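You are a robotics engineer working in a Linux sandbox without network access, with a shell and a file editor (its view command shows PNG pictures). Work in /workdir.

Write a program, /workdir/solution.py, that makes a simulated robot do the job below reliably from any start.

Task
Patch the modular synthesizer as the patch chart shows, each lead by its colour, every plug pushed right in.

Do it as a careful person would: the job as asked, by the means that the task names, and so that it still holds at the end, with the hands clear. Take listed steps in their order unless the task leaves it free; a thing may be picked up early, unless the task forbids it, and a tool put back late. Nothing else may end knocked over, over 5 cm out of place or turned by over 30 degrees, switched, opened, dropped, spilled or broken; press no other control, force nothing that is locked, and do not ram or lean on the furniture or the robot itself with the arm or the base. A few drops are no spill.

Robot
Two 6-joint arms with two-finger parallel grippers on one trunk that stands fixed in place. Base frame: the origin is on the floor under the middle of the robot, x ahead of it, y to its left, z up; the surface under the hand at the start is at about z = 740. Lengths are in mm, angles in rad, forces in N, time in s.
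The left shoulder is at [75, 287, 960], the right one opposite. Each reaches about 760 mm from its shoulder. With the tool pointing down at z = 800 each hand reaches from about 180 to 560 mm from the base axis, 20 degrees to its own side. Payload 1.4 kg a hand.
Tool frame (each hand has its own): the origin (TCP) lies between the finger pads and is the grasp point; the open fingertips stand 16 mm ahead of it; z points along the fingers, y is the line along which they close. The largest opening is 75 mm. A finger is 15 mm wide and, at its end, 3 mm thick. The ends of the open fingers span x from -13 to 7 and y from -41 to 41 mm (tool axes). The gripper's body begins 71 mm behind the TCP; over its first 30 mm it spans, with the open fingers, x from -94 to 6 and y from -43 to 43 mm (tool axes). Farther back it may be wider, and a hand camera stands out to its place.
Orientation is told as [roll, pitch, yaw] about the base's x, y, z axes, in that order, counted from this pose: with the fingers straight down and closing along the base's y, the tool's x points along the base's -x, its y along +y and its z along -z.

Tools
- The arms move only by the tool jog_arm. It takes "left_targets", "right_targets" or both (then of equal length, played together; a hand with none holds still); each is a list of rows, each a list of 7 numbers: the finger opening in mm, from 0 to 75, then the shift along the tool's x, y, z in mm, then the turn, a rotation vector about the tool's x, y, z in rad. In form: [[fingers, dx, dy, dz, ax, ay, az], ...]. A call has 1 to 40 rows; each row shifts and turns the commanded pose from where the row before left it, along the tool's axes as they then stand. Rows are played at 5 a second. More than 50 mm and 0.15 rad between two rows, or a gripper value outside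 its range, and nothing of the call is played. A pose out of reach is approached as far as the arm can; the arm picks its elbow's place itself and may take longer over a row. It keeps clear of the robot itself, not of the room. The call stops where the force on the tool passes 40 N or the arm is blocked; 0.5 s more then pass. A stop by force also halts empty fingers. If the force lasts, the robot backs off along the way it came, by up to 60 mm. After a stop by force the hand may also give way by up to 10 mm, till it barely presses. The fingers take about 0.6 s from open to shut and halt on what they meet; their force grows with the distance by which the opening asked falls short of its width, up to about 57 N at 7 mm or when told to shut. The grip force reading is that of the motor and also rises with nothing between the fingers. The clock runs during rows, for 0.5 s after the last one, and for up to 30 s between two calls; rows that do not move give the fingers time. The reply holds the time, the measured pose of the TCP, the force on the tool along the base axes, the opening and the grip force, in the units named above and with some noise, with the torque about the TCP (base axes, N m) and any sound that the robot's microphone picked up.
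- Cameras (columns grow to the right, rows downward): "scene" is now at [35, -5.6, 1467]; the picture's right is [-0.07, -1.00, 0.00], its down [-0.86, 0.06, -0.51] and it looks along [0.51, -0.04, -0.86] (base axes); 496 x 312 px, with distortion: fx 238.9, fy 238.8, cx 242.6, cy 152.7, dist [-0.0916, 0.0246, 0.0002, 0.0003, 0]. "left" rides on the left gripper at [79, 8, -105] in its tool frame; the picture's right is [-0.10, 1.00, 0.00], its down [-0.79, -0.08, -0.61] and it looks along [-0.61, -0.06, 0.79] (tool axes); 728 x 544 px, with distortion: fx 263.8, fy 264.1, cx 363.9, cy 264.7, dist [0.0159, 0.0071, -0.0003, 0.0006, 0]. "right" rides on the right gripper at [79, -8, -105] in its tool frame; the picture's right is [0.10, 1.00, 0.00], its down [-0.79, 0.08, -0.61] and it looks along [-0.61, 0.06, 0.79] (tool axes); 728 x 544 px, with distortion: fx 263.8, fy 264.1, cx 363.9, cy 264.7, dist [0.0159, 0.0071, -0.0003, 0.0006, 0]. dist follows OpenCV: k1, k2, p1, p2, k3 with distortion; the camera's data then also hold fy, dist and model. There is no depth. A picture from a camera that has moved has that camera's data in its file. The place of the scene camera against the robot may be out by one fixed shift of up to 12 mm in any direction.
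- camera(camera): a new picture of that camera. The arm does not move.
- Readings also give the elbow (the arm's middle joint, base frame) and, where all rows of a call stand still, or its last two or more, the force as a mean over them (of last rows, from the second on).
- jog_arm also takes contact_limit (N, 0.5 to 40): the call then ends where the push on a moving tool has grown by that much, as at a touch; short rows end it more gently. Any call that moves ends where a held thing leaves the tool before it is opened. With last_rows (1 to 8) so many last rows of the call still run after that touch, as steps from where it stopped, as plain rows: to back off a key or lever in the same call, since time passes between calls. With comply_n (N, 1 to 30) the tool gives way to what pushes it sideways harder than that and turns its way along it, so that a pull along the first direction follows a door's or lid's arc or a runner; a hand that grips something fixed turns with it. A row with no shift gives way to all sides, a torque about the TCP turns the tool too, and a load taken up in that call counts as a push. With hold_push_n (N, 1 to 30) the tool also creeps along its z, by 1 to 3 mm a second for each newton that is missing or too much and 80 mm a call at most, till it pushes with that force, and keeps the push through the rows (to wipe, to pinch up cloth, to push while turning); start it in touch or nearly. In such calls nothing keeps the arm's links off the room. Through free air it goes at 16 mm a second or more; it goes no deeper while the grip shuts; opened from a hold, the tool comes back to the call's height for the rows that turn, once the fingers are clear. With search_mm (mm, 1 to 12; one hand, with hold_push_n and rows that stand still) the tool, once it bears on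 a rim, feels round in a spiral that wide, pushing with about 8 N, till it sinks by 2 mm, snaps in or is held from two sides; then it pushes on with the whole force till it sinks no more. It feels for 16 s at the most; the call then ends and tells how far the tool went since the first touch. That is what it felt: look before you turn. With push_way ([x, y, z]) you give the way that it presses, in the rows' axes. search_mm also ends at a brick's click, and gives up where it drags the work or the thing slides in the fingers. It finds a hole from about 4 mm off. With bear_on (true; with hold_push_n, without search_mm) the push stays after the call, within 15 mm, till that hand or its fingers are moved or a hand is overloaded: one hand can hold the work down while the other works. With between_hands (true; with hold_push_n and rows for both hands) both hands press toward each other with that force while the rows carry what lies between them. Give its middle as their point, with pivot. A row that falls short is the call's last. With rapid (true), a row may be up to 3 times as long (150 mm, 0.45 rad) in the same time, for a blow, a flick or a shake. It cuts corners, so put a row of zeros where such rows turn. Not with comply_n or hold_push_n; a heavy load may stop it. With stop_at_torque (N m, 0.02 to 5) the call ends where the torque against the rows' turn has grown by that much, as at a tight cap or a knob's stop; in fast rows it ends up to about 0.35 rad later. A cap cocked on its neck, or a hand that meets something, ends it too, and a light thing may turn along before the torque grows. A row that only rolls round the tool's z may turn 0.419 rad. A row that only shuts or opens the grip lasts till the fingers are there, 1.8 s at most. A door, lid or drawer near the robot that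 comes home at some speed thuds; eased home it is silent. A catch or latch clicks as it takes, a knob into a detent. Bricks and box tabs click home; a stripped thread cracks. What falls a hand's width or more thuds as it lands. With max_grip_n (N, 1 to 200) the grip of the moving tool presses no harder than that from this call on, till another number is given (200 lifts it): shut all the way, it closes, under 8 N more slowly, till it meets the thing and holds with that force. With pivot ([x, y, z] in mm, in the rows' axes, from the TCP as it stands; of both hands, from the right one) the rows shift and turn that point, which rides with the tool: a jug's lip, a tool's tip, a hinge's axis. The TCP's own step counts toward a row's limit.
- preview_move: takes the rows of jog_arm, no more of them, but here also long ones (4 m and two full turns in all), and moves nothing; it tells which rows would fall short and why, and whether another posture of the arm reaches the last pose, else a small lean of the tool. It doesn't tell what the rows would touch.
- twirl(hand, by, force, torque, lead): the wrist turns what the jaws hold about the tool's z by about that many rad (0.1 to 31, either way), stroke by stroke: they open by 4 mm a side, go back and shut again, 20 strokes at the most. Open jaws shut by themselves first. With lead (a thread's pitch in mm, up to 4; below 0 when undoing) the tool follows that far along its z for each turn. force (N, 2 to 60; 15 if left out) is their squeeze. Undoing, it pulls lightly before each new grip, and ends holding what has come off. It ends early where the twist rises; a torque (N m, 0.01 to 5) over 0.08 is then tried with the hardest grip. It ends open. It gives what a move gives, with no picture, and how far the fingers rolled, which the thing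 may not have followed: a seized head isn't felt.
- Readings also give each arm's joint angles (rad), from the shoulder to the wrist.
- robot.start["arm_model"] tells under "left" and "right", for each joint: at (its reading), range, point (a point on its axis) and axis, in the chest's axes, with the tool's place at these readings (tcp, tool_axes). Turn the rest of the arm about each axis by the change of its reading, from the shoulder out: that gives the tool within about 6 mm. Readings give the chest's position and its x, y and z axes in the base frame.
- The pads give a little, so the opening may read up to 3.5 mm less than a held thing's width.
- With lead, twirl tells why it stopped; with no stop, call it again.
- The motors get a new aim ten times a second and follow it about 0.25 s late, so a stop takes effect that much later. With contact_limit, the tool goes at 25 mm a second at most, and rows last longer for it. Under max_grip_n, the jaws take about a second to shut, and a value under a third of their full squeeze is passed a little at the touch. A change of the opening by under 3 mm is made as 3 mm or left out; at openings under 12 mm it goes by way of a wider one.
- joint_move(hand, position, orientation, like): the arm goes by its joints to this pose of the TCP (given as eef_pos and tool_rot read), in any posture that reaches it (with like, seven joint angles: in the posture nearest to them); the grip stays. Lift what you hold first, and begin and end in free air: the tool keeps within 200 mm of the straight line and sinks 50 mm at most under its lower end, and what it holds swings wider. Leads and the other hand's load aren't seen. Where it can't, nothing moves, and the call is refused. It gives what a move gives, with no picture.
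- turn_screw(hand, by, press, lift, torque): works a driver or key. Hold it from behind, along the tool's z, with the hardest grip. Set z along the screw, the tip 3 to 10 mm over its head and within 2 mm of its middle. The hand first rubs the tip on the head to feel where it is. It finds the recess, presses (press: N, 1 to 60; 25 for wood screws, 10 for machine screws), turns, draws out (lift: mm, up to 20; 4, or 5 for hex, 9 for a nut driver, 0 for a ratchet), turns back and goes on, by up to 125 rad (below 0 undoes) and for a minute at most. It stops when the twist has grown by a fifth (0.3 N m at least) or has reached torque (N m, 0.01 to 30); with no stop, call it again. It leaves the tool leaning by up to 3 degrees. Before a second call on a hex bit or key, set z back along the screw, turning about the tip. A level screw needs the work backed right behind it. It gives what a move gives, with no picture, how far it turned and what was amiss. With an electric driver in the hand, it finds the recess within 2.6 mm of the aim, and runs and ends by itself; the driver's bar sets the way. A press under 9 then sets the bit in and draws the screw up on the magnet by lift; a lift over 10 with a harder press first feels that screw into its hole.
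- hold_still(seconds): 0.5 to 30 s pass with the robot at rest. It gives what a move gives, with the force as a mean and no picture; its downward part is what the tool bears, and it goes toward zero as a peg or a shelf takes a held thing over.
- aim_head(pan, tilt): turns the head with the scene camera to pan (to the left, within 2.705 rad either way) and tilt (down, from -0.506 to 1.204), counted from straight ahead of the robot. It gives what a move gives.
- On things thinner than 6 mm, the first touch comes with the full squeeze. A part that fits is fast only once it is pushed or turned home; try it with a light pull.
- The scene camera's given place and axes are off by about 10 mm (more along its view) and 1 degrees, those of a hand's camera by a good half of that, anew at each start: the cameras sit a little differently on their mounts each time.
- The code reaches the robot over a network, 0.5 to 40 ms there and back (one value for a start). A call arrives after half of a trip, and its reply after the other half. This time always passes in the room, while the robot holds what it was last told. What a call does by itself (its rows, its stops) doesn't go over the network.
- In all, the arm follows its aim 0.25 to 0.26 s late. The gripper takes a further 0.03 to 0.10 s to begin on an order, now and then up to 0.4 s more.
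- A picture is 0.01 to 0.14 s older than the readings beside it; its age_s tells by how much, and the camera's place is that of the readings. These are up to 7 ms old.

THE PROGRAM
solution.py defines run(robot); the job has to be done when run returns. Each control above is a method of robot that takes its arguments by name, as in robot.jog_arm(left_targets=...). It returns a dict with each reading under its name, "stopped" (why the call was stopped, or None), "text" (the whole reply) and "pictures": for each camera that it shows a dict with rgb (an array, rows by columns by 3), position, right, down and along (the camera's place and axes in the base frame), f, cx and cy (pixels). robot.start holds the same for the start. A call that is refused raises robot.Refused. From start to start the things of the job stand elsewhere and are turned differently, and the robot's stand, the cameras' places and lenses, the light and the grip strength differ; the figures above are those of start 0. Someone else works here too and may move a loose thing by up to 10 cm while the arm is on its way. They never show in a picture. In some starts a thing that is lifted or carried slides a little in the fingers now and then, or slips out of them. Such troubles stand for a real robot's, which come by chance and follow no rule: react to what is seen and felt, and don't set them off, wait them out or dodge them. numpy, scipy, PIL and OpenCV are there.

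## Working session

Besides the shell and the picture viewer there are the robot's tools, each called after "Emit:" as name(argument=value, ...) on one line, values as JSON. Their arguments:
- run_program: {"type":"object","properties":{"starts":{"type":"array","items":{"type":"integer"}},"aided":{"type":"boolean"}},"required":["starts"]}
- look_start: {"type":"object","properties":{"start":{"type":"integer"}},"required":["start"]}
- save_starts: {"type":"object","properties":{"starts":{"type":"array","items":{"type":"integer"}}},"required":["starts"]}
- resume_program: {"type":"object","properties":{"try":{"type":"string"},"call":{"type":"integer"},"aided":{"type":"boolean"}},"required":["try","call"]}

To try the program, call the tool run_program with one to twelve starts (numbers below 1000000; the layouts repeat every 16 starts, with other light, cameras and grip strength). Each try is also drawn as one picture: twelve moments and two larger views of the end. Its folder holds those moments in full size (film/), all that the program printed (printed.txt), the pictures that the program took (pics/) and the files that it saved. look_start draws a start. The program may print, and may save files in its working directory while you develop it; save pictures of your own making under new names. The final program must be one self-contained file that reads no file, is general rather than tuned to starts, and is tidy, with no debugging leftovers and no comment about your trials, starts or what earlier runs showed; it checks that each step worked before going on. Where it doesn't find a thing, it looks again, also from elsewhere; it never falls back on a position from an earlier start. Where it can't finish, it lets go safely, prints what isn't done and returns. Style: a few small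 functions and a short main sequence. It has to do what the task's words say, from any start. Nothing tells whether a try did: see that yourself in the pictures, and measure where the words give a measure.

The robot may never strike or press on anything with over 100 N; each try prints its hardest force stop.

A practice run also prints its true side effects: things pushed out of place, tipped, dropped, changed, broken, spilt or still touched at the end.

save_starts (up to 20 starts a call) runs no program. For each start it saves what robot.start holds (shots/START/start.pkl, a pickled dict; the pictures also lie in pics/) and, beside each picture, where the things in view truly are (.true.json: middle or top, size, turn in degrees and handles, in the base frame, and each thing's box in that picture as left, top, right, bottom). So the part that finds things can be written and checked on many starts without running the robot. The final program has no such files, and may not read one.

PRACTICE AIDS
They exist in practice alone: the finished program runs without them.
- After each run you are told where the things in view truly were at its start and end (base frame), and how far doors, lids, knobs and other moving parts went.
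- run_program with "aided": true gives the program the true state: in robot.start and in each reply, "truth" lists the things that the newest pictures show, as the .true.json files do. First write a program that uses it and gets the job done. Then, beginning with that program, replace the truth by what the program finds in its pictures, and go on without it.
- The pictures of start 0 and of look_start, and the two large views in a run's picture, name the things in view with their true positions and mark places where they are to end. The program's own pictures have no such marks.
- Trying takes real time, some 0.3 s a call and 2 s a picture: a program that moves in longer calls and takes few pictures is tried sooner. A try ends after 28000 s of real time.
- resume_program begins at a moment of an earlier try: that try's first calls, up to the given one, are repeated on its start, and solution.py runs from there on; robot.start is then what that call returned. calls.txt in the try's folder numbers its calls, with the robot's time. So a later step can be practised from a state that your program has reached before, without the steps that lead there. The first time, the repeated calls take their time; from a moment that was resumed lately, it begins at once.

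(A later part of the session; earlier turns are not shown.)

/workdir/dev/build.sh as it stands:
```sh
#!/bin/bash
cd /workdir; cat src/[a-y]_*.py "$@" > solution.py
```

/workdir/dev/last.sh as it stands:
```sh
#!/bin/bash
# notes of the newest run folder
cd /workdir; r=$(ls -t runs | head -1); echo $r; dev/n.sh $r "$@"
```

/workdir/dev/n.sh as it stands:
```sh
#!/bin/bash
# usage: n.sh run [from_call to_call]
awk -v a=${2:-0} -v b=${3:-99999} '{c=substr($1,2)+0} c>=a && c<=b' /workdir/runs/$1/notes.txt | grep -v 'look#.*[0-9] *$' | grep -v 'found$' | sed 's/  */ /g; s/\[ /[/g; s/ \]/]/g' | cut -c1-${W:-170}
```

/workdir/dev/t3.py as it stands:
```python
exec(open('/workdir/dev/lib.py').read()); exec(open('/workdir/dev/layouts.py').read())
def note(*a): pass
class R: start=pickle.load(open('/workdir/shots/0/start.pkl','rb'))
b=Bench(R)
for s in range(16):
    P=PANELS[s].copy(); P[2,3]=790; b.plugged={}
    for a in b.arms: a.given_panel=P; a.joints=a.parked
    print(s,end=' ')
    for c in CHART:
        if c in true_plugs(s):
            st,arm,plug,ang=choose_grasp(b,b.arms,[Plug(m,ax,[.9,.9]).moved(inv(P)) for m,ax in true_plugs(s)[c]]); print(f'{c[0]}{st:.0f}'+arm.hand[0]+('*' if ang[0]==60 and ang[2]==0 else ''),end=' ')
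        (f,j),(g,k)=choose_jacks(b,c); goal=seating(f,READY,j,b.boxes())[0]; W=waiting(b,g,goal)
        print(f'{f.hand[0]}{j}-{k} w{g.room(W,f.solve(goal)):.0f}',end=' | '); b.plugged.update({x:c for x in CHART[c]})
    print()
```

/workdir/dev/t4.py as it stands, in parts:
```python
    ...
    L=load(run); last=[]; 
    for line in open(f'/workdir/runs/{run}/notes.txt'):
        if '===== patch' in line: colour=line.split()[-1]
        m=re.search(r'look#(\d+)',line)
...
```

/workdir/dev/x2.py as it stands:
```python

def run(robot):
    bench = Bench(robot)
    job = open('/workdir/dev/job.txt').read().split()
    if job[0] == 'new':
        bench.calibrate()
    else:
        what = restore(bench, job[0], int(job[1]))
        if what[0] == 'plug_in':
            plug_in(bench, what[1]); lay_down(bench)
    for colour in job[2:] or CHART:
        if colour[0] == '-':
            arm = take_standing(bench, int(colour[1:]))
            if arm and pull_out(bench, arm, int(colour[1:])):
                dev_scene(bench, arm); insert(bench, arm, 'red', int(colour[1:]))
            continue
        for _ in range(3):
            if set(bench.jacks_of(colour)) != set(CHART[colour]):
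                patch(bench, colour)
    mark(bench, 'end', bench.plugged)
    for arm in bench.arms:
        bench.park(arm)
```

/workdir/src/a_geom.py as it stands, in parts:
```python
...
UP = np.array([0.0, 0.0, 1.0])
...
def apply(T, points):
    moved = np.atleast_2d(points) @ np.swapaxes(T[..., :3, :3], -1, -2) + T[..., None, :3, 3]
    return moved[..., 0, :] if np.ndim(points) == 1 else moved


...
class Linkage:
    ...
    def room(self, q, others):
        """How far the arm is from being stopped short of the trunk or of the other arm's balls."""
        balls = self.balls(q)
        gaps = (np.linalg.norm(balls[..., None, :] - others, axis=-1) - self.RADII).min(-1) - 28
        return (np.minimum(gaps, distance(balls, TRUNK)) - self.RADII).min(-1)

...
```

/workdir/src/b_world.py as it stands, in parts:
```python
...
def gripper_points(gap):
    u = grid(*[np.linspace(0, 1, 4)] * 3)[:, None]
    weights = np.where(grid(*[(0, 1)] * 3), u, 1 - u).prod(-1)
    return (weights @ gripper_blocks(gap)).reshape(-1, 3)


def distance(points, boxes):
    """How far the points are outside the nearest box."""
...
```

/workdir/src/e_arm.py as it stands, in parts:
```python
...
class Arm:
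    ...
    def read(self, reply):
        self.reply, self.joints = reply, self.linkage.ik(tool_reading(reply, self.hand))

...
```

Emit:
resume_program(try="030_start11", call=196, aided=true)

```text
start 11: the program ran to its end; ended at 682 s after 54 calls; force stops 1, the hardest at 40 N; side effects: none; picture: runs/031_start11/film.png
truly, at the start (base frame, mm): red patch lead middle [376.0, -249.0, 744.0]; red plug middle [454.0, -313.0, 745.0], turned -138.0 degrees; red plug middle [418.0, -331.0, 745.0], turned -140.0 degrees; yellow patch lead middle [312.0, 139.0, 743.0]; yellow plug middle [325.0, 235.0, 745.0], turned -20.0 degrees; yellow plug middle [364.0, 221.0, 745.0], turned -20.0 degrees; blue patch lead middle [636.0, -151.0, 743.0]; blue plug middle [676.0, -240.0, 745.0], turned -168.0 degrees; blue plug middle [635.0, -249.0, 745.0], turned -168.0 degrees; green patch lead middle [412.0, -14.0, 743.0]; green plug middle [364.0, 70.0, 745.0], turned 17.0 degrees; green plug middle [404.0, 83.0, 745.0], turned 17.0 degrees; pink patch lead middle [343.0, -195.0, 744.0]; pink plug middle [321.0, -289.0, 745.0], turned 158.0 degrees; pink plug middle [290.0, -275.0, 745.0], turned 159.0 degrees; roller cap middle [310.0, 296.0, 746.0], turned -90.0 degrees
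truly, at the end (base frame, mm): red patch lead middle [502.0, 80.0, 892.0]; red plug middle [493.0, 139.0, 802.0], turned -121.0 degrees; red plug middle [524.0, 37.0, 801.0], turned -77.0 degrees; yellow patch lead middle [312.0, 139.0, 743.0]; yellow plug middle [325.0, 235.0, 746.0], turned -19.0 degrees; yellow plug middle [364.0, 221.0, 746.0], turned -20.0 degrees; blue patch lead middle [300.0, -5.0, 744.0]; blue plug middle [388.0, 21.0, 749.0], turned 115.0 degrees; blue plug middle [389.0, -18.0, 746.0], turned 67.0 degrees; green patch lead middle [432.0, -14.0, 742.0]; green plug middle [378.0, 73.0, 746.0], turned 20.0 degrees; green plug middle [444.0, 84.0, 746.0], turned 7.0 degrees; pink patch lead middle [375.0, -259.0, 743.0]; pink plug middle [281.0, -263.0, 746.0], turned 83.0 degrees; pink plug middle [281.0, -249.0, 746.0], turned 97.0 degrees; speed knob middle [308.0, 465.0, 748.0], turned -40.0 degrees
real s 81 cpu 4
```

```bash
cd /workdir && W=200 dev/last.sh; grep -n 'def clearance' -A5 src/b_world.py
```

```text
031_start11
[203 562s] down P([1.5 0.8 13.] [87 0 50] []) gap 9.6
[204 564s] pull 4 [0.2 -0.3 -9.8]
[205 567s] ['heard: pop']
[205 567s] pull 7 [2.6 -0.5 6.4]
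[207 570s] scene [-2.2 81.7 55.4] [0.3 0.5 -1.2] r[-1 80 50]y12t0 S[1 -4 -19]y-4t0
[209 571s] true [-0.3 -0.8 0.1] tilt 0 est 1
[209 571s] held P([1.1 1.1 12.7] [87 1 50] [79]) strain 0.0
[214 580s] trail [-6.5 -0.6 -1.] [-3.1 1.5 -0.6] [-0.3 -0.5 -2.2]
[215 586s] ['heard: snap']
[215 586s] push [0.1 -0.6 -13.8] [-0.2 -0.6 0.5]
[218 592s] standing? 5 [-0.1 -0.1 0.4] [0.9]
[230 634s] down P([-3.9 -0.3 11.9] [86 0 51] []) gap 9.6
[231 636s] pull 4 [-0.2 0. -12.]
[232 639s] ['heard: pop']
[232 639s] pull 7 [-2.1 -1.9 -2.]
[234 642s] scene [-44.9 174.2 38.3] [0.1 -0.7 -1.3] r[-35 180 36]y-31t2 S[10 6 -22]y-4t0
[236 643s] true [-0.1 -0.7 -0.1] tilt 2 est 2
[236 643s] held P([-5.8 0.9 10.3] [86 0 51] [70]) strain 2.9
[244 658s] trail [-9.6 0.9 -1.1] [-6.8 -0.7 -0.8] [-2.3 0.5 -1.1] [-1.1 0.9 -4.5]
[245 664s] ['heard: snap']
[245 664s] push [-1.1 1. -12.] [-0.2 -0.9 0.2]
[248 671s] standing? 0 [-0.8 0.7 0.9] [0.8]
[249 675s] ===== end {5: 'red', 0: 'red'}
47:def clearance(T, gap, boxes):
48-    """The room that the gripper has at the poses T. Its fingertips may touch."""
49-    points = gripper_points(gap)
50-    return (distance(apply(T, points), boxes) + np.clip(points[:, 2] - 6, 0, None)).min(-1)
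```

```bash
cd /workdir && python - <<'E'
def sub(p,a,b):
    s=open(p).read(); assert a in s,(p,a); open(p,'w').write(s.replace(a,b))
sub('src/b_world.py','''Its fingertips may touch."""
    points = gripper_points(gap)
    return (distance(apply(T, points), boxes) + np.clip(points[:, 2] - 6, 0, None)).min(-1)''','''Its fingertips may touch what is under them."""
    points = gripper_points(gap)
    return distance(apply(T, points) + np.outer(np.clip(points[:, 2] + 6, 0, 12), UP), boxes).min(-1)''')
E
python dev/t3.py | sed 's/ w[0-9]*//g'; dev/build.sh dev/x2.py dev/dbg.py; echo "new 0" > dev/job.txt
```

```text
0 b16r l4-11 | r0r* l5-0 | y0l* r8-1 | p0r* r14-7 | g0l* r12-10 | 
1 b3r l4-11 | r0r* r0-5 | y0l* r8-1 | p0r* r14-7 | g0l r12-10 | 
2 b1r l4-11 | r0r r0-5 | y0l* r8-1 | p0r* l7-14 | g0l* r12-10 | 
3 b0r l4-11 | r0r r0-5 | y0l* r8-1 | p0r* l7-14 | g2l* l10-12 | 
4 b0r r11-4 | r0r r0-5 | y0l* r8-1 | p0r l7-14 | g0l* l10-12 | 
5 b1r r11-4 | r0r r0-5 | y0l* r8-1 | p0r* l7-14 | g0l* r12-10 | 
6 b51r l4-11 | r0r l0-6 | y0l* r8-1 | p0r* r14-7 | g0l l10-12 | 
7 b0r r11-4 | r0r r0-5 | y0l* r8-1 | p0r* l7-14 | g0l* r12-10 | 
8 b27r r11-4 | r0r* r0-5 | y0l* r8-1 | p0r* r14-7 | g0l* l10-12 | 
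9 b81r r11-4 | r0r* r0-5 | y0l* r8-1 | p0r* l7-14 | g0l* l10-12 | 
10 b0r r11-4 | r0r l5-0 | y0l* r8-1 | p0r* l7-14 | g0l* l10-12 | 
11 b0r r11-4 | r0r r0-5 | y0l* r8-1 | p0r* l7-14 | g0l r12-10 | 
12 b12r l4-11 | r0r* r0-5 | y0l* r8-1 | p0r* l7-14 | g1l* r12-10 | 
13 b5r l4-11 | r0r* r0-5 | y0l* r8-1 | p2r* l7-14 | g0l l10-12 | 
14 b0l l11-12 | r0l l0-6 | y0l* l8-12 | p0r r7-14 | g0l r12-10 | 
15 b0r l4-11 | r0r r0-5 | y0l* r8-1 | p0r* l7-14 | g0l* r12-10 | 
```

Emit:
run_program(starts=[4,5,2,0,9,11], aided=true)

```text
start 4: the program ran to its end; ended at 2155 s after 775 calls; force stops 1, the hardest at 45 N; side effects: none; picture: runs/032_start4/film.png
truly, at the start (base frame, mm): red patch lead middle [412.0, 19.0, 743.0]; red plug middle [405.0, -77.0, 745.0], turned 163.0 degrees; red plug middle [365.0, -65.0, 745.0], turned 164.0 degrees; yellow patch lead middle [339.0, 203.0, 743.0]; yellow plug middle [352.0, 299.0, 745.0], turned -20.0 degrees; yellow plug middle [391.0, 284.0, 745.0], turned -20.0 degrees; blue patch lead middle [698.0, -86.0, 743.0]; blue plug middle [683.0, -184.0, 745.0], turned 155.0 degrees; green patch lead middle [376.0, 103.0, 743.0]; green plug middle [381.0, 200.0, 745.0], turned -15.0 degrees; green plug middle [421.0, 189.0, 745.0], turned -15.0 degrees; pink patch lead middle [505.0, -181.0, 743.0]; pink plug middle [469.0, -271.0, 745.0], turned 146.0 degrees; pink plug middle [434.0, -248.0, 745.0], turned 146.0 degrees; roller cap middle [310.0, 346.0, 746.0], turned -90.0 degrees; modular synthesizer middle [539.0, 2.0, 770.0], turned -90.0 degrees
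truly, at the end (base frame, mm): red patch lead middle [453.0, -58.0, 762.0]; red plug middle [442.0, 33.0, 746.0], turned -28.0 degrees; red plug middle [421.0, -29.0, 748.0], turned 124.0 degrees; yellow patch lead middle [549.0, 73.0, 877.0]; yellow plug middle [538.0, 2.0, 801.0], turned 32.0 degrees; yellow plug middle [499.0, 142.0, 801.0], turned 69.0 degrees; blue patch lead middle [327.0, -155.0, 748.0]; blue plug middle [239.0, -149.0, 702.0], turned -104.0 degrees; blue plug middle [366.0, -34.0, 747.0], turned 18.0 degrees; green patch lead middle [458.0, 69.0, 784.0]; green plug middle [408.0, 73.0, 746.0], turned -1.0 degrees; green plug middle [408.0, 17.0, 747.0], turned -132.0 degrees; pink patch lead middle [531.0, -114.0, 814.0]; pink plug middle [539.0, -158.0, 801.0], turned 134.0 degrees; pink plug middle [501.0, -18.0, 801.0], turned -62.0 degrees; speed knob middle [308.0, 515.0, 748.0], turned -40.0 degrees
real s 1617 cpu 168

start 5: the program ran to its end; ended at 1306 s after 509 calls; force stops 2, the hardest at 42 N; side effects: none; picture: runs/032_start5/film.png
truly, at the start (base frame, mm): red patch lead middle [466.0, -186.0, 742.0]; red plug middle [481.0, -282.0, 745.0], turned 176.0 degrees; red plug middle [439.0, -279.0, 745.0], turned 176.0 degrees; yellow patch lead middle [387.0, 193.0, 743.0]; yellow plug middle [361.0, 286.0, 745.0], turned 3.0 degrees; yellow plug middle [403.0, 289.0, 745.0], turned 3.0 degrees; blue patch lead middle [662.0, -101.0, 743.0]; blue plug middle [681.0, -197.0, 745.0], turned 179.0 degrees; blue plug middle [639.0, -196.0, 745.0], turned 179.0 degrees; green patch lead middle [383.0, -4.0, 744.0]; green plug middle [387.0, 94.0, 745.0], turned -15.0 degrees; green plug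 middle [428.0, 82.0, 745.0], turned -15.0 degrees; pink patch lead middle [350.0, -50.0, 743.0]; pink plug middle [321.0, -142.0, 745.0], turned 152.0 degrees; pink plug middle [285.0, -122.0, 745.0], turned 151.0 degrees; modular synthesizer middle [525.0, -19.0, 770.0], turned -90.0 degrees
truly, at the end (base frame, mm): red patch lead middle [472.0, 113.0, 808.0]; red plug middle [485.0, 162.0, 803.0], turned 132.0 degrees; yellow patch lead middle [507.0, 54.0, 830.0]; yellow plug middle [485.0, 122.0, 801.0], turned 82.0 degrees; yellow plug middle [521.0, -18.0, 801.0], turned 65.0 degrees; blue patch lead middle [443.0, 78.0, 768.0]; blue plug middle [427.0, -22.0, 746.0], turned -15.0 degrees; blue plug middle [496.0, -1.0, 796.0], turned 22.0 degrees; green patch lead middle [495.0, -111.0, 824.0]; green plug middle [482.0, -158.0, 801.0], turned 85.0 degrees; green plug middle [482.0, -118.0, 801.0], turned -25.0 degrees; pink patch lead middle [503.0, -115.0, 828.0]; pink plug middle [483.0, -38.0, 802.0], turned 112.0 degrees; pink plug middle [520.0, -178.0, 801.0], turned 109.0 degrees; roller cap middle [310.0, 450.0, 746.0], turned -90.0 degrees; speed knob middle [308.0, 515.0, 748.0], turned -40.0 degrees
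real s 979 cpu 99

start 2: the program ran to its end; ended at 1752 s after 648 calls; force stops 1, the hardest at 40 N; side effects: none; picture: runs/032_start2/film.png
truly, at the start (base frame, mm): red patch lead middle [440.0, -222.0, 742.0]; red plug middle [503.0, -296.0, 745.0], turned -152.0 degrees; red plug middle [465.0, -315.0, 745.0], turned -152.0 degrees; yellow patch lead middle [321.0, 42.0, 743.0]; yellow plug middle [289.0, 134.0, 745.0], turned 7.0 degrees; yellow plug middle [330.0, 139.0, 745.0], turned 7.0 degrees; blue patch lead middle [694.0, -53.0, 743.0]; blue plug middle [679.0, -151.0, 745.0], turned 152.0 degrees; blue plug middle [642.0, -132.0, 745.0], turned 152.0 degrees; green patch lead middle [384.0, 87.0, 743.0]; green plug middle [362.0, 183.0, 745.0], turned 0.0 degrees; green plug middle [404.0, 183.0, 745.0], turned 0.0 degrees; pink patch lead middle [303.0, -111.0, 743.0]; pink plug middle [345.0, -199.0, 745.0], turned -167.0 degrees; pink plug middle [304.0, -209.0, 745.0], turned -167.0 degrees; speed knob middle [308.0, 465.0, 748.0], turned -40.0 degrees
truly, at the end (base frame, mm): red patch lead middle [421.0, -102.0, 752.0]; red plug middle [342.0, -71.0, 746.0], turned -95.0 degrees; red plug middle [406.0, -21.0, 748.0], turned 121.0 degrees; yellow patch lead middle [384.0, 130.0, 752.0]; yellow plug middle [266.0, 160.0, 747.0], turned -95.0 degrees; yellow plug middle [430.0, 19.0, 746.0], turned 27.0 degrees; blue patch lead middle [395.0, 5.0, 754.0]; blue plug middle [434.0, 98.0, 748.0], turned 122.0 degrees; blue plug middle [297.0, -42.0, 747.0], turned -42.0 degrees; green patch lead middle [291.0, 16.0, 765.0]; green plug middle [357.0, 9.0, 746.0], turned 151.0 degrees; green plug middle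 [314.0, -7.0, 746.0], turned -62.0 degrees; pink patch lead middle [481.0, -138.0, 824.0]; pink plug middle [478.0, -61.0, 801.0], turned 84.0 degrees; pink plug middle [518.0, -200.0, 801.0], turned 99.0 degrees; speed knob middle [308.0, 465.0, 748.0], turned -40.0 degrees
real s 1626 cpu 171

start 0: the program ran to its end; ended at 1969 s after 707 calls; force stops 1, the hardest at 40 N; side effects: none; picture: runs/032_start0/film.png
truly, at the start (base frame, mm): red patch lead middle [386.0, -170.0, 743.0]; red plug middle [430.0, -256.0, 745.0], turned -166.0 degrees; red plug middle [389.0, -267.0, 745.0], turned -166.0 degrees; yellow patch lead middle [354.0, 64.0, 745.0]; yellow plug middle [288.0, 134.0, 746.0], turned 31.0 degrees; yellow plug middle [325.0, 157.0, 745.0], turned 30.0 degrees; blue patch lead middle [688.0, 13.0, 743.0]; blue plug middle [700.0, -84.0, 745.0], turned 175.0 degrees; blue plug middle [658.0, -80.0, 745.0], turned 175.0 degrees; green patch lead middle [353.0, 40.0, 744.0]; green plug middle [379.0, 137.0, 746.0], turned -26.0 degrees; green plug middle [409.0, 115.0, 746.0], turned -23.0 degrees; pink patch lead middle [312.0, 35.0, 745.0]; pink plug middle [326.0, -61.0, 746.0], turned 179.0 degrees; pink plug middle [293.0, -59.0, 745.0], turned -178.0 degrees; modular synthesizer middle [536.0, -40.0, 770.0], turned -91.0 degrees
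truly, at the end (base frame, mm): red patch lead middle [399.0, 80.0, 745.0]; red plug middle [397.0, 203.0, 746.0], turned 142.0 degrees; red plug middle [401.0, -32.0, 747.0], turned 64.0 degrees; yellow patch lead middle [522.0, 47.0, 837.0]; yellow plug middle [528.0, 107.0, 798.0], turned -74.0 degrees; yellow plug middle [533.0, -39.0, 801.0], turned 78.0 degrees; blue patch lead middle [688.0, 13.0, 743.0]; blue plug middle [700.0, -84.0, 745.0], turned 175.0 degrees; blue plug middle [658.0, -80.0, 745.0], turned 175.0 degrees; green patch lead middle [402.0, 71.0, 757.0]; green plug middle [387.0, 3.0, 749.0], turned 102.0 degrees; green plug middle [338.0, 10.0, 748.0], turned 91.0 degrees; pink patch lead middle [377.0, 33.0, 746.0]; pink plug middle [388.0, -63.0, 748.0], turned 146.0 degrees; pink plug middle [291.0, -35.0, 746.0], turned 152.0 degrees; speed knob middle [308.0, 515.0, 748.0], turned -40.0 degrees
real s 1239 cpu 126

start 9: the program ran to its end; ended at 1616 s after 569 calls; force stops 1, the hardest at 40 N; side effects: none; picture: runs/032_start9/film.png
truly, at the start (base frame, mm): red patch lead middle [389.0, -62.0, 744.0]; red plug middle [431.0, -151.0, 745.0], turned -164.0 degrees; red plug middle [399.0, -156.0, 746.0], turned -163.0 degrees; yellow patch lead middle [350.0, 179.0, 743.0]; yellow plug middle [288.0, 253.0, 745.0], turned 27.0 degrees; yellow plug middle [326.0, 273.0, 745.0], turned 27.0 degrees; blue patch lead middle [695.0, 89.0, 743.0]; blue plug middle [692.0, -8.0, 745.0], turned 166.0 degrees; green patch lead middle [424.0, 190.0, 743.0]; green plug middle [400.0, 284.0, 745.0], turned 2.0 degrees; green plug middle [442.0, 286.0, 745.0], turned 2.0 degrees; pink patch lead middle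 [388.0, -143.0, 743.0]; pink plug middle [407.0, -239.0, 745.0], turned 179.0 degrees; pink plug middle [365.0, -238.0, 745.0], turned -180.0 degrees; roller cap middle [310.0, 500.0, 746.0], turned -90.0 degrees; roller cap middle [310.0, 448.0, 746.0], turned -90.0 degrees
truly, at the end (base frame, mm): red patch lead middle [529.0, 204.0, 824.0]; red plug middle [512.0, 239.0, 801.0], turned 124.0 degrees; red plug middle [542.0, 136.0, 801.0], turned 138.0 degrees; yellow patch lead middle [406.0, -71.0, 747.0]; yellow plug middle [363.0, -112.0, 746.0], turned -120.0 degrees; yellow plug middle [304.0, -90.0, 746.0], turned 93.0 degrees; blue patch lead middle [695.0, 89.0, 743.0]; blue plug middle [692.0, -8.0, 745.0], turned 166.0 degrees; blue plug middle [651.0, 2.0, 745.0], turned 166.0 degrees; green patch lead middle [504.0, -94.0, 825.0]; green plug middle [489.0, -40.0, 801.0], turned 40.0 degrees; green plug middle [486.0, -80.0, 801.0], turned 58.0 degrees; pink patch lead middle [504.0, -26.0, 827.0]; pink plug middle [496.0, 39.0, 803.0], turned 124.0 degrees; pink plug middle [522.0, -103.0, 801.0], turned 118.0 degrees; roller cap middle [310.0, 448.0, 746.0], turned -90.0 degrees
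real s 933 cpu 87

start 11: the program ran to its end; ended at 1627 s after 609 calls; force stops 1, the hardest at 45 N; side effects: sy green lead a is still touched; sy green lead b does not stay where it was left; picture: runs/032_start11/film.png
truly, at the start (base frame, mm): red patch lead middle [376.0, -249.0, 744.0]; red plug middle [454.0, -313.0, 745.0], turned -138.0 degrees; red plug middle [418.0, -331.0, 745.0], turned -140.0 degrees; yellow patch lead middle [312.0, 139.0, 743.0]; yellow plug middle [325.0, 235.0, 745.0], turned -20.0 degrees; yellow plug middle [364.0, 221.0, 745.0], turned -20.0 degrees; blue patch lead middle [636.0, -151.0, 743.0]; blue plug middle [676.0, -240.0, 745.0], turned -168.0 degrees; blue plug middle [635.0, -249.0, 745.0], turned -168.0 degrees; green patch lead middle [412.0, -14.0, 743.0]; green plug middle [364.0, 70.0, 745.0], turned 17.0 degrees; green plug middle [404.0, 83.0, 745.0], turned 17.0 degrees; pink patch lead middle [343.0, -195.0, 744.0]; pink plug middle [321.0, -289.0, 745.0], turned 158.0 degrees; pink plug middle [290.0, -275.0, 745.0], turned 159.0 degrees; roller cap middle [310.0, 296.0, 746.0], turned -90.0 degrees
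truly, at the end (base frame, mm): red patch lead middle [528.0, 82.0, 852.0]; red plug middle [524.0, 36.0, 801.0], turned 48.0 degrees; red plug middle [493.0, 139.0, 801.0], turned -4.0 degrees; yellow patch lead middle [432.0, 96.0, 781.0]; yellow plug middle [409.0, 94.0, 746.0], turned -175.0 degrees; yellow plug middle [347.0, 134.0, 746.0], turned 57.0 degrees; blue patch lead middle [528.0, -56.0, 862.0]; blue plug middle [485.0, 19.0, 801.0], turned 83.0 degrees; blue plug middle [514.0, -123.0, 801.0], turned -73.0 degrees; green patch lead middle [214.0, -501.0, 938.0]; green plug middle [191.0, -521.0, 1099.0], turned 116.0 degrees; green plug middle [210.0, -493.0, 773.0], turned -5.0 degrees; pink patch lead middle [478.0, -137.0, 826.0]; pink plug middle [480.0, -61.0, 801.0], turned 80.0 degrees; pink plug middle [508.0, -203.0, 801.0], turned 103.0 degrees; speed knob middle [308.0, 465.0, 748.0], turned -40.0 degrees
real s 1212 cpu 115
```

```bash
cd /workdir && cat > dev/s.py <<'E'
# compact story of runs: s.py 032 [starts]
import sys,re,glob
for d in ([f'/workdir/runs/{sys.argv[1]}_start{s}' for s in sys.argv[2:]] or sorted(glob.glob(f'/workdir/runs/{sys.argv[1]}_start*'))):
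    print(d.split('/')[-1],end=''); last=None
    for l in open(d+'/notes.txt'):
        m=re.match(r'\[(\d+) (\d+)s\] *(.*)',l)
        if not m: continue
        c,t,x=m.groups(); o=''
        sc=lambda: '/'.join(re.findall(r'\[([^\[\]]*)\]\)',x)[0].split()[-2:]) if 'P(' in x else '-'
        if x.startswith('===== patch'): o=f'\n {c} {x.split()[2]}:'
        elif x.startswith('===== end'): o=f'\n {c} end {t}s '+str(len(re.findall(':',x)))
        elif x.startswith('====='): o=f'<{c}{"I" if "plug_in" in x else "II"}>'
        elif x.startswith('found') and 'P(' not in x: o='f-'
        elif x.startswith('again') and 'P(' not in x: o='a-'
        elif x.startswith('hanging'): o='h'+sc()
        elif x.startswith('strain') and float(x.split()[1])>5: o='s%.0f'%float(x.split()[1])
        elif x.startswith('grasp'): a=[float(v) for v in x[x.rindex('[')+1:-1].split()]; o=x.split()[1][0].upper()+('' if a[0]==60 and a[2]==0 else '(%d,%d,%d)'%tuple(a))
        elif x.startswith('close'): o='c'+sc().split('/')[-1]
        elif x.startswith('down'): o='g'+x.split()[-1]
        elif x.startswith('STOP'): o='STOP:'+('arm' if 'other arm' in x else 'body' if 'body' in x else 'force' if 'force' in x else 'blocked' if 'blocked' in x else 'left' if 'left the tool' in x else 'joint' if 'joint' in x else 'reach')+f'@{c}'
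        elif 'heard' in x: o='!'+x.split('heard: ')[1][:-2]
        elif x.startswith('release'): o='swap'+x.split()[1]
        elif x.startswith('trail'): o='t%d'%x.count('[')
        elif x.startswith('push'): o='p'+x.split(']')[0].split()[-1]
        elif x.startswith('standing'): o='st'+x.split(']')[0].split()[-1]+'/'+x.split('[')[-1].strip(']').replace('0.','.')
        elif x.startswith('held') and float(x.split()[-1])>5: o='hs%.0f'%float(x.split()[-1])
        elif x.startswith('slid'): o='slid'+x[5:].replace(' ',',').replace(',,',',')
        elif x.startswith(('FLIP','EMPTY','pull','NOTE')): o=x.split()[0] if x[0]!='N' else x[5:]
        elif 'SLID' in x: o='SLID'
        if o: print(' '+o,end='')
    print()
E
python dev/s.py 032
```

```text
032_start0 
 29 blue: s48 slid[0.,0.,0.] s49 slid[0.,0.,0.] s55 slid[0.,0.,0.] s62 slid[0.,0.,0.] 
 83 blue: s62 slid[0.,0.,0.] s64 slid[0.,0.,0.] s64 slid[0.,0.,0.] s59 slid[0.,0.,0.] 
 135 blue: s61 slid[0.,0.,0.] s59 slid[0.,0.,0.] a- s35 slid[0.,0.,0.] s49 slid[0.,0.,0.] 
 191 red: R c89 g9.6 h90/90 s32 h91/-17 s28 h-3/74 s34 h85/85 L c88 g9.6 <224I> t5 t5 t5 t5 
 278 red: R(105,0,0) c64 g0.0 
 292 red: L(90,0,0) c76 g9.6 h53/54 s1688 h55/23 R STOP:arm@316 h80/81 R c0 h76/81 R c49 h82/85 R c74 g9.9 swap0.9 h77/74 L c47 h67/68 s23 L STOP:arm@356 h72/76 L c88 g0.0 h80/82 L c83 g0.0 
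 389 yellow: L c91 g9.9 h91/91 R c57 h86/85 R c81 g9.6 <424I> t2 !snap p-14.2 st0.5/.8 <442II> hs6 t5 p-4. hs6 t2 p-4.1 hs6 t3 p-4.6 p-4.5 STOP:force@475 p-14.7 
 479 pink: R(90,0,0) c34 
 486 pink: R(90,0,0) c73 g0.0 
 499 pink: R(90,0,0) c71 g9.6 h75/75 L STOP:arm@519 h68/46 L STOP:body@524 h66/68 L STOP:body@529 h- h- 
 540 green: L(90,0,180) c83 g9.6 h78/76 R c83 g9.6 swap0.7 h89/85 L c81 g9.9 <587I> hs92 
 602 green: R(90,0,0) c83 g9.6 h62/62 s980 h60/16 s1053 h52/53 L c89 g0.0 h54/54 L c86 g0.0 h59/59 s1540 h51/40 L c7 
 659 green: R(90,0,0) c75 g9.6 h71/72 L c0 h- h- h47/54 s855 h47/-25 s534 h64/68 s901 h63/54 L c87 g0.0 
 707 end 1969s 2
032_start11 
 29 blue: R(100,12,-12) c66 g9.3 STOP:arm@47 h69/67 L STOP:arm@49 STOP:arm@50 h59/72 L STOP:body@54 h66/70 L c63 g9.9 swap0.9 h- h84/92 R c89 g0.0 h91/92 R c82 g9.3 <98I> hs25 t3 !snap p-13.2 <117II> hs10 t3 !snap p-13.2 
 133 red: R(90,0,180) c87 g9.6 h77/82 L c83 g9.9 swap0.7 h51/55 s452 h49/6 R c0 h57/57 s610 h57/0 s617 h0/58 s684 h59/59 s666 h58/0 s656 
 191 red: L c90 g9.6 h55/57 R c0 h78/83 R c82 g9.6 <227I> hs18 t3 !snap p-10.1 <246II> t5 p-10.4 !snap p-13.8 st0.4/.8 
 266 yellow: a- L c91 g9.9 h93/92 R c77 g9.6 <297I> t5 t5 t5 t5 
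 351 yellow: R(105,-30,0) c72 g9.3 STOP:arm@368 h83/77 L STOP:arm@370 STOP:arm@371 h79/83 L c86 g0.0 h78/80 L c87 g0.0 STOP:arm@398 h82/80 L STOP:arm@400 STOP:arm@401 
 407 yellow: R c81 
 413 pink: f- R c84 g9.6 h- h- h65/83 L c75 g9.6 <448I> hs10 t3 p-6.9 !snap p-13.2 <468II> t3 !snap p-14.8 st0.4/.9 
 483 green: L(90,0,0) c80 g9.6 h67/62 R c0 h- h48/48 R STOP:arm@513 STOP:arm@514 STOP:arm@516 h77/78 R STOP:arm@518 STOP:arm@519 STOP:arm@521 h76/73 R c10 
 530 green: R(110,0,0) c59 g9.6 STOP:arm@549 h71/74 L c84 g9.9 swap1.0 h79/78 R c0 h- h49/48 R c0 h- h58/54 R c0 STOP:force@587 STOP:body@591 STOP:body@592 
 592 green: STOP:arm@593 f- f- f- f- R(90,0,180) c0 
 608 end 1622s 6
032_start2 STOP:force@15 SLID 
 29 blue: R(135,6,0) c47 g9.6 SLID h- h- h- h- h- h- h- h- 
 67 blue: a- R(90,0,0) c76 g0.0 
 85 blue: f- R(90,0,0) c69 g9.6 h- h- h78/78 L c73 g9.8 swap0.9 h- h- h81/81 R c81 g0.0 h81/83 s30 h70/87 s31 h86/86 s32 h83/61 R STOP:arm@150 STOP:body@151 
 155 red: R(90,0,180) c83 g9.4 SLID h77/86 L c72 g9.6 swap0.6 h54/51 s1402 h50/8 R c0 h51/48 s22 R c7 h- h55/54 s25 R STOP:arm@209 
 216 red: L c88 g9.8 h55/54 s18 R STOP:arm@241 h- h- h53/19 s14 R STOP:arm@250 h49/51 s36 h- 
 261 red: L c83 g9.4 h54/49 s2014 h50/7 s21 R STOP:arm@286 h57/56 R STOP:arm@291 STOP:arm@292 STOP:arm@294 h53/54 s1166 STOP:arm@296 h65/63 s205 STOP:arm@298 h51/53 s32 
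 304 yellow: L c91 g9.6 h85/85 R c0 h- h47/49 s186 h49/0 s185 h- h87/86 s21 R STOP:arm@341 
 348 yellow: L(90,0,0) c67 g9.8 h91/92 R c1 h90/89 R c79 g0.0 h87/90 R c79 g9.6 swap1.0 h49/48 L STOP:arm@407 h- h- h- h- h- h- 
 426 yellow: R c84 g1.8 
 440 pink: R c82 g9.8 h70/74 L SLID c6 h76/64 L c75 g9.8 <475I> t4 !snap p-15.4 st0.5/.8 <495II> t3 !snap p-14.8 st0.5/.8 
 511 green: f- L(95,0,0) c73 g9.8 h- h57/37 R STOP:arm@537 h51/46 s6 R STOP:arm@542 h- h- h- 
 555 green: L c88 g9.8 h82/82 s12 R STOP:arm@578 h77/83 R c32 h87/85 s17 R STOP:arm@589 h91/92 R STOP:arm@594 
 601 green: L(90,0,0) c77 g9.8 h85/87 R c-2 h76/74 s12 R STOP:arm@630 h74/72 s14 R STOP:arm@635 h85/86 R c2 
 648 end 1752s 2
032_start4 
 29 blue: R(130,6,-12) c60 g9.4 STOP:arm@46 h68/58 L c74 g9.8 swap0.9 h81/82 s26 h72/68 R c87 g9.8 <72I> hs38 
 86 blue: f- R(90,0,0) c69 g9.8 h83/83 L c87 g0.0 h90/91 L c74 h89/88 L c82 g0.0 h59/60 s17 L c0 
 148 blue: f- R(90,0,0) c71 g9.6 h91/91 L STOP:arm@170 h91/91 L c75 g0.0 STOP:arm@183 STOP:arm@184 STOP:arm@186 h56/52 L STOP:arm@188 STOP:arm@189 STOP:arm@191 h73/73 L STOP:arm@193 STOP:arm@194 STOP:arm@196 STOP:arm@197 !thud 
 200 red: STOP:arm@201 R(95,0,0) c69 g8.7 h- h- h- h- h73/76 L c0 h- h- STOP:left@238 !thud 
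 242 red: a- f- L c20 
 256 red: !thud L(95,0,0) c74 g9.4 h- h- h0/54 R c0 h- h- h59/59 R c0 
 300 yellow: f- L c91 g9.5 h89/91 R c0 STOP:arm@327 h- h90/87 R c80 h85/81 R c90 g9.8 <346I> t3 !snap p-13.5 st0.4/.8 <363II> t3 !snap p-14.5 st0.4/.8 
 377 pink: f- R(105,0,0) c64 g9.4 h84/88 L c72 g9.6 swap1.0 h53/52 s3450 h53/0 s3049 h94/94 R c87 g0.0 h93/94 R c87 g0.0 h94/93 R c87 g0.0 
 458 pink: R(90,0,180) c77 g9.5 h63/57 L c80 g9.8 swap0.7 h93/93 R c19 h88/88 R c84 g0.0 h90/91 R c76 g0.0 h93/92 R c0 
 547 pink: STOP:force@548 f- R c82 g9.2 h58/57 s1240 h- h43/56 L c16 h- h45/59 L c83 g9.1 <590I> t3 !snap p-13.6 st0.4/.8 <609II> t3 !snap p-14. st0.4/.8 
 625 green: L c92 g9.4 h63/58 s22 R c0 h- h- h- h- h- h- 
 668 green: R(105,-15,0) c80 g9.8 h75/75 L STOP:arm@690 h- h49/48 s256 h47/0 s229 h0/47 s259 h59/58 s68 h76/-9 L c0 
 712 green: R(90,0,0) c76 g9.8 h90/92 L STOP:arm@735 h91/92 L c89 g8.1 h93/91 L STOP:arm@754 h93/94 L c81 g0.0 
 775 end 2155s 4
032_start5 
 29 blue: R(125,12,-24) c64 g9.6 h53/62 s333 h57/50 L STOP:arm@52 h47/46 s102 h53/45 L STOP:arm@59 h- h49/48 L STOP:arm@66 
 71 blue: f- R(90,0,0) c82 g0.0 
 88 blue: f- R(90,0,0) c77 g0.0 
 104 red: a- R(105,0,-12) c69 g9.6 h70/70 s92 h67/58 s52 h62/68 s470 h71/73 s68 h73/59 s68 h63/69 s63 h69/71 s51 h71/60 s68 
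 150 red: R c90 g9.9 h93/90 L STOP:arm@172 h95/94 L STOP:arm@177 h91/93 L c84 g9.9 <188I> t4 p-11. p-11.5 p-11.2 st1.6/.8 <212II> t3 !snap p-14.6 st0.5/.8 
 228 yellow: L c91 g9.6 h91/90 R c6 h85/88 R c78 g9.6 <265I> t3 !snap p-14.1 st0.4/.8 <282II> t3 !snap p-13.3 st0.4/.9 
 298 pink: R c58 g9.9 h69/73 s34 h69/-12 s40 h53/66 L c32 h66/69 L c69 g9.6 <335I> hs12 t5 hs18 t4 STOP:force@360 p-0.4 hs20 t4 STOP:force@371 !snap p-10.4 STOP:reach@372 <375II> STOP:body@376 t3 !snap p-15.8 
 391 green: L c86 g9.9 h90/89 R c0 h85/80 R STOP:body@421 STOP:arm@422 STOP:arm@424 h77/77 R STOP:arm@426 STOP:arm@427 STOP:arm@429 h83/83 R STOP:arm@431 STOP:arm@432 STOP:arm@434 STOP:arm@435 !thud 
 439 green: R c87 g9.6 h81/79 L c0 h70/71 L c88 g9.6 <474I> t3 !snap p-16.3 <493II> t4 !snap p-13.3 st0.4/.7 
 508 end 1299s 8
032_start9 
 29 blue: s81 slid[0.,0.,0.] s81 slid[0.,0.,0.] s80 slid[0.,0.,0.] s86 slid[0.,0.,0.] 
 81 blue: s83 slid[0.,0.,0.] s81 slid[0.,0.,0.] s81 SLID slid[-3.,-3.,-3.1] s81 slid[-3.,-3.,-3.1] 
 133 blue: s82 STOP:force@145 slid[-3.,-3.,-3.1] s80 SLID slid[-14.5,-10.5,-6.5] s80 SLID slid[-21.7,-15.6,-9.6] s52 STOP:blocked@195 SLID slid[-38.1,-25.7,-13.3] 
 198 red: f- R c90 g9.5 h90/84 L c81 g9.8 <230I> t5 t5 !snap p-12.5 st0.4/.9 <262II> t3 !snap p-13.5 st0.4/.8 
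 278 yellow: f- L c91 g9.5 h88/91 R c0 h80/81 R c80 g9.2 <316I> t5 t5 t5 t5 
 373 yellow: L(100,0,0) c62 g9.8 h86/87 s41 h79/74 R c81 g0.0 h89/89 s15 R STOP:arm@410 STOP:arm@411 STOP:arm@413 h86/87 R STOP:arm@415 STOP:arm@416 STOP:arm@418 h87/87 R STOP:arm@420 STOP:arm@421 STOP:arm@422 STOP:arm@424 STOP:arm@425 
 425 yellow: STOP:arm@428 L(90,0,0) STOP:arm@430 
 430 pink: R c80 g9.5 h83/83 L c0 h81/79 L c60 g9.8 <467I> t4 !snap p-13.7 st0.4/.9 <486II> t5 !snap p-13.2 st0.5/.9 
 503 green: L c93 g9.8 h- h66/63 R c81 g9.5 <533I> t3 !snap p-14.1 st6.8/.6 <552II> t3 !snap p-13.7 
 568 end 1609s 6
```

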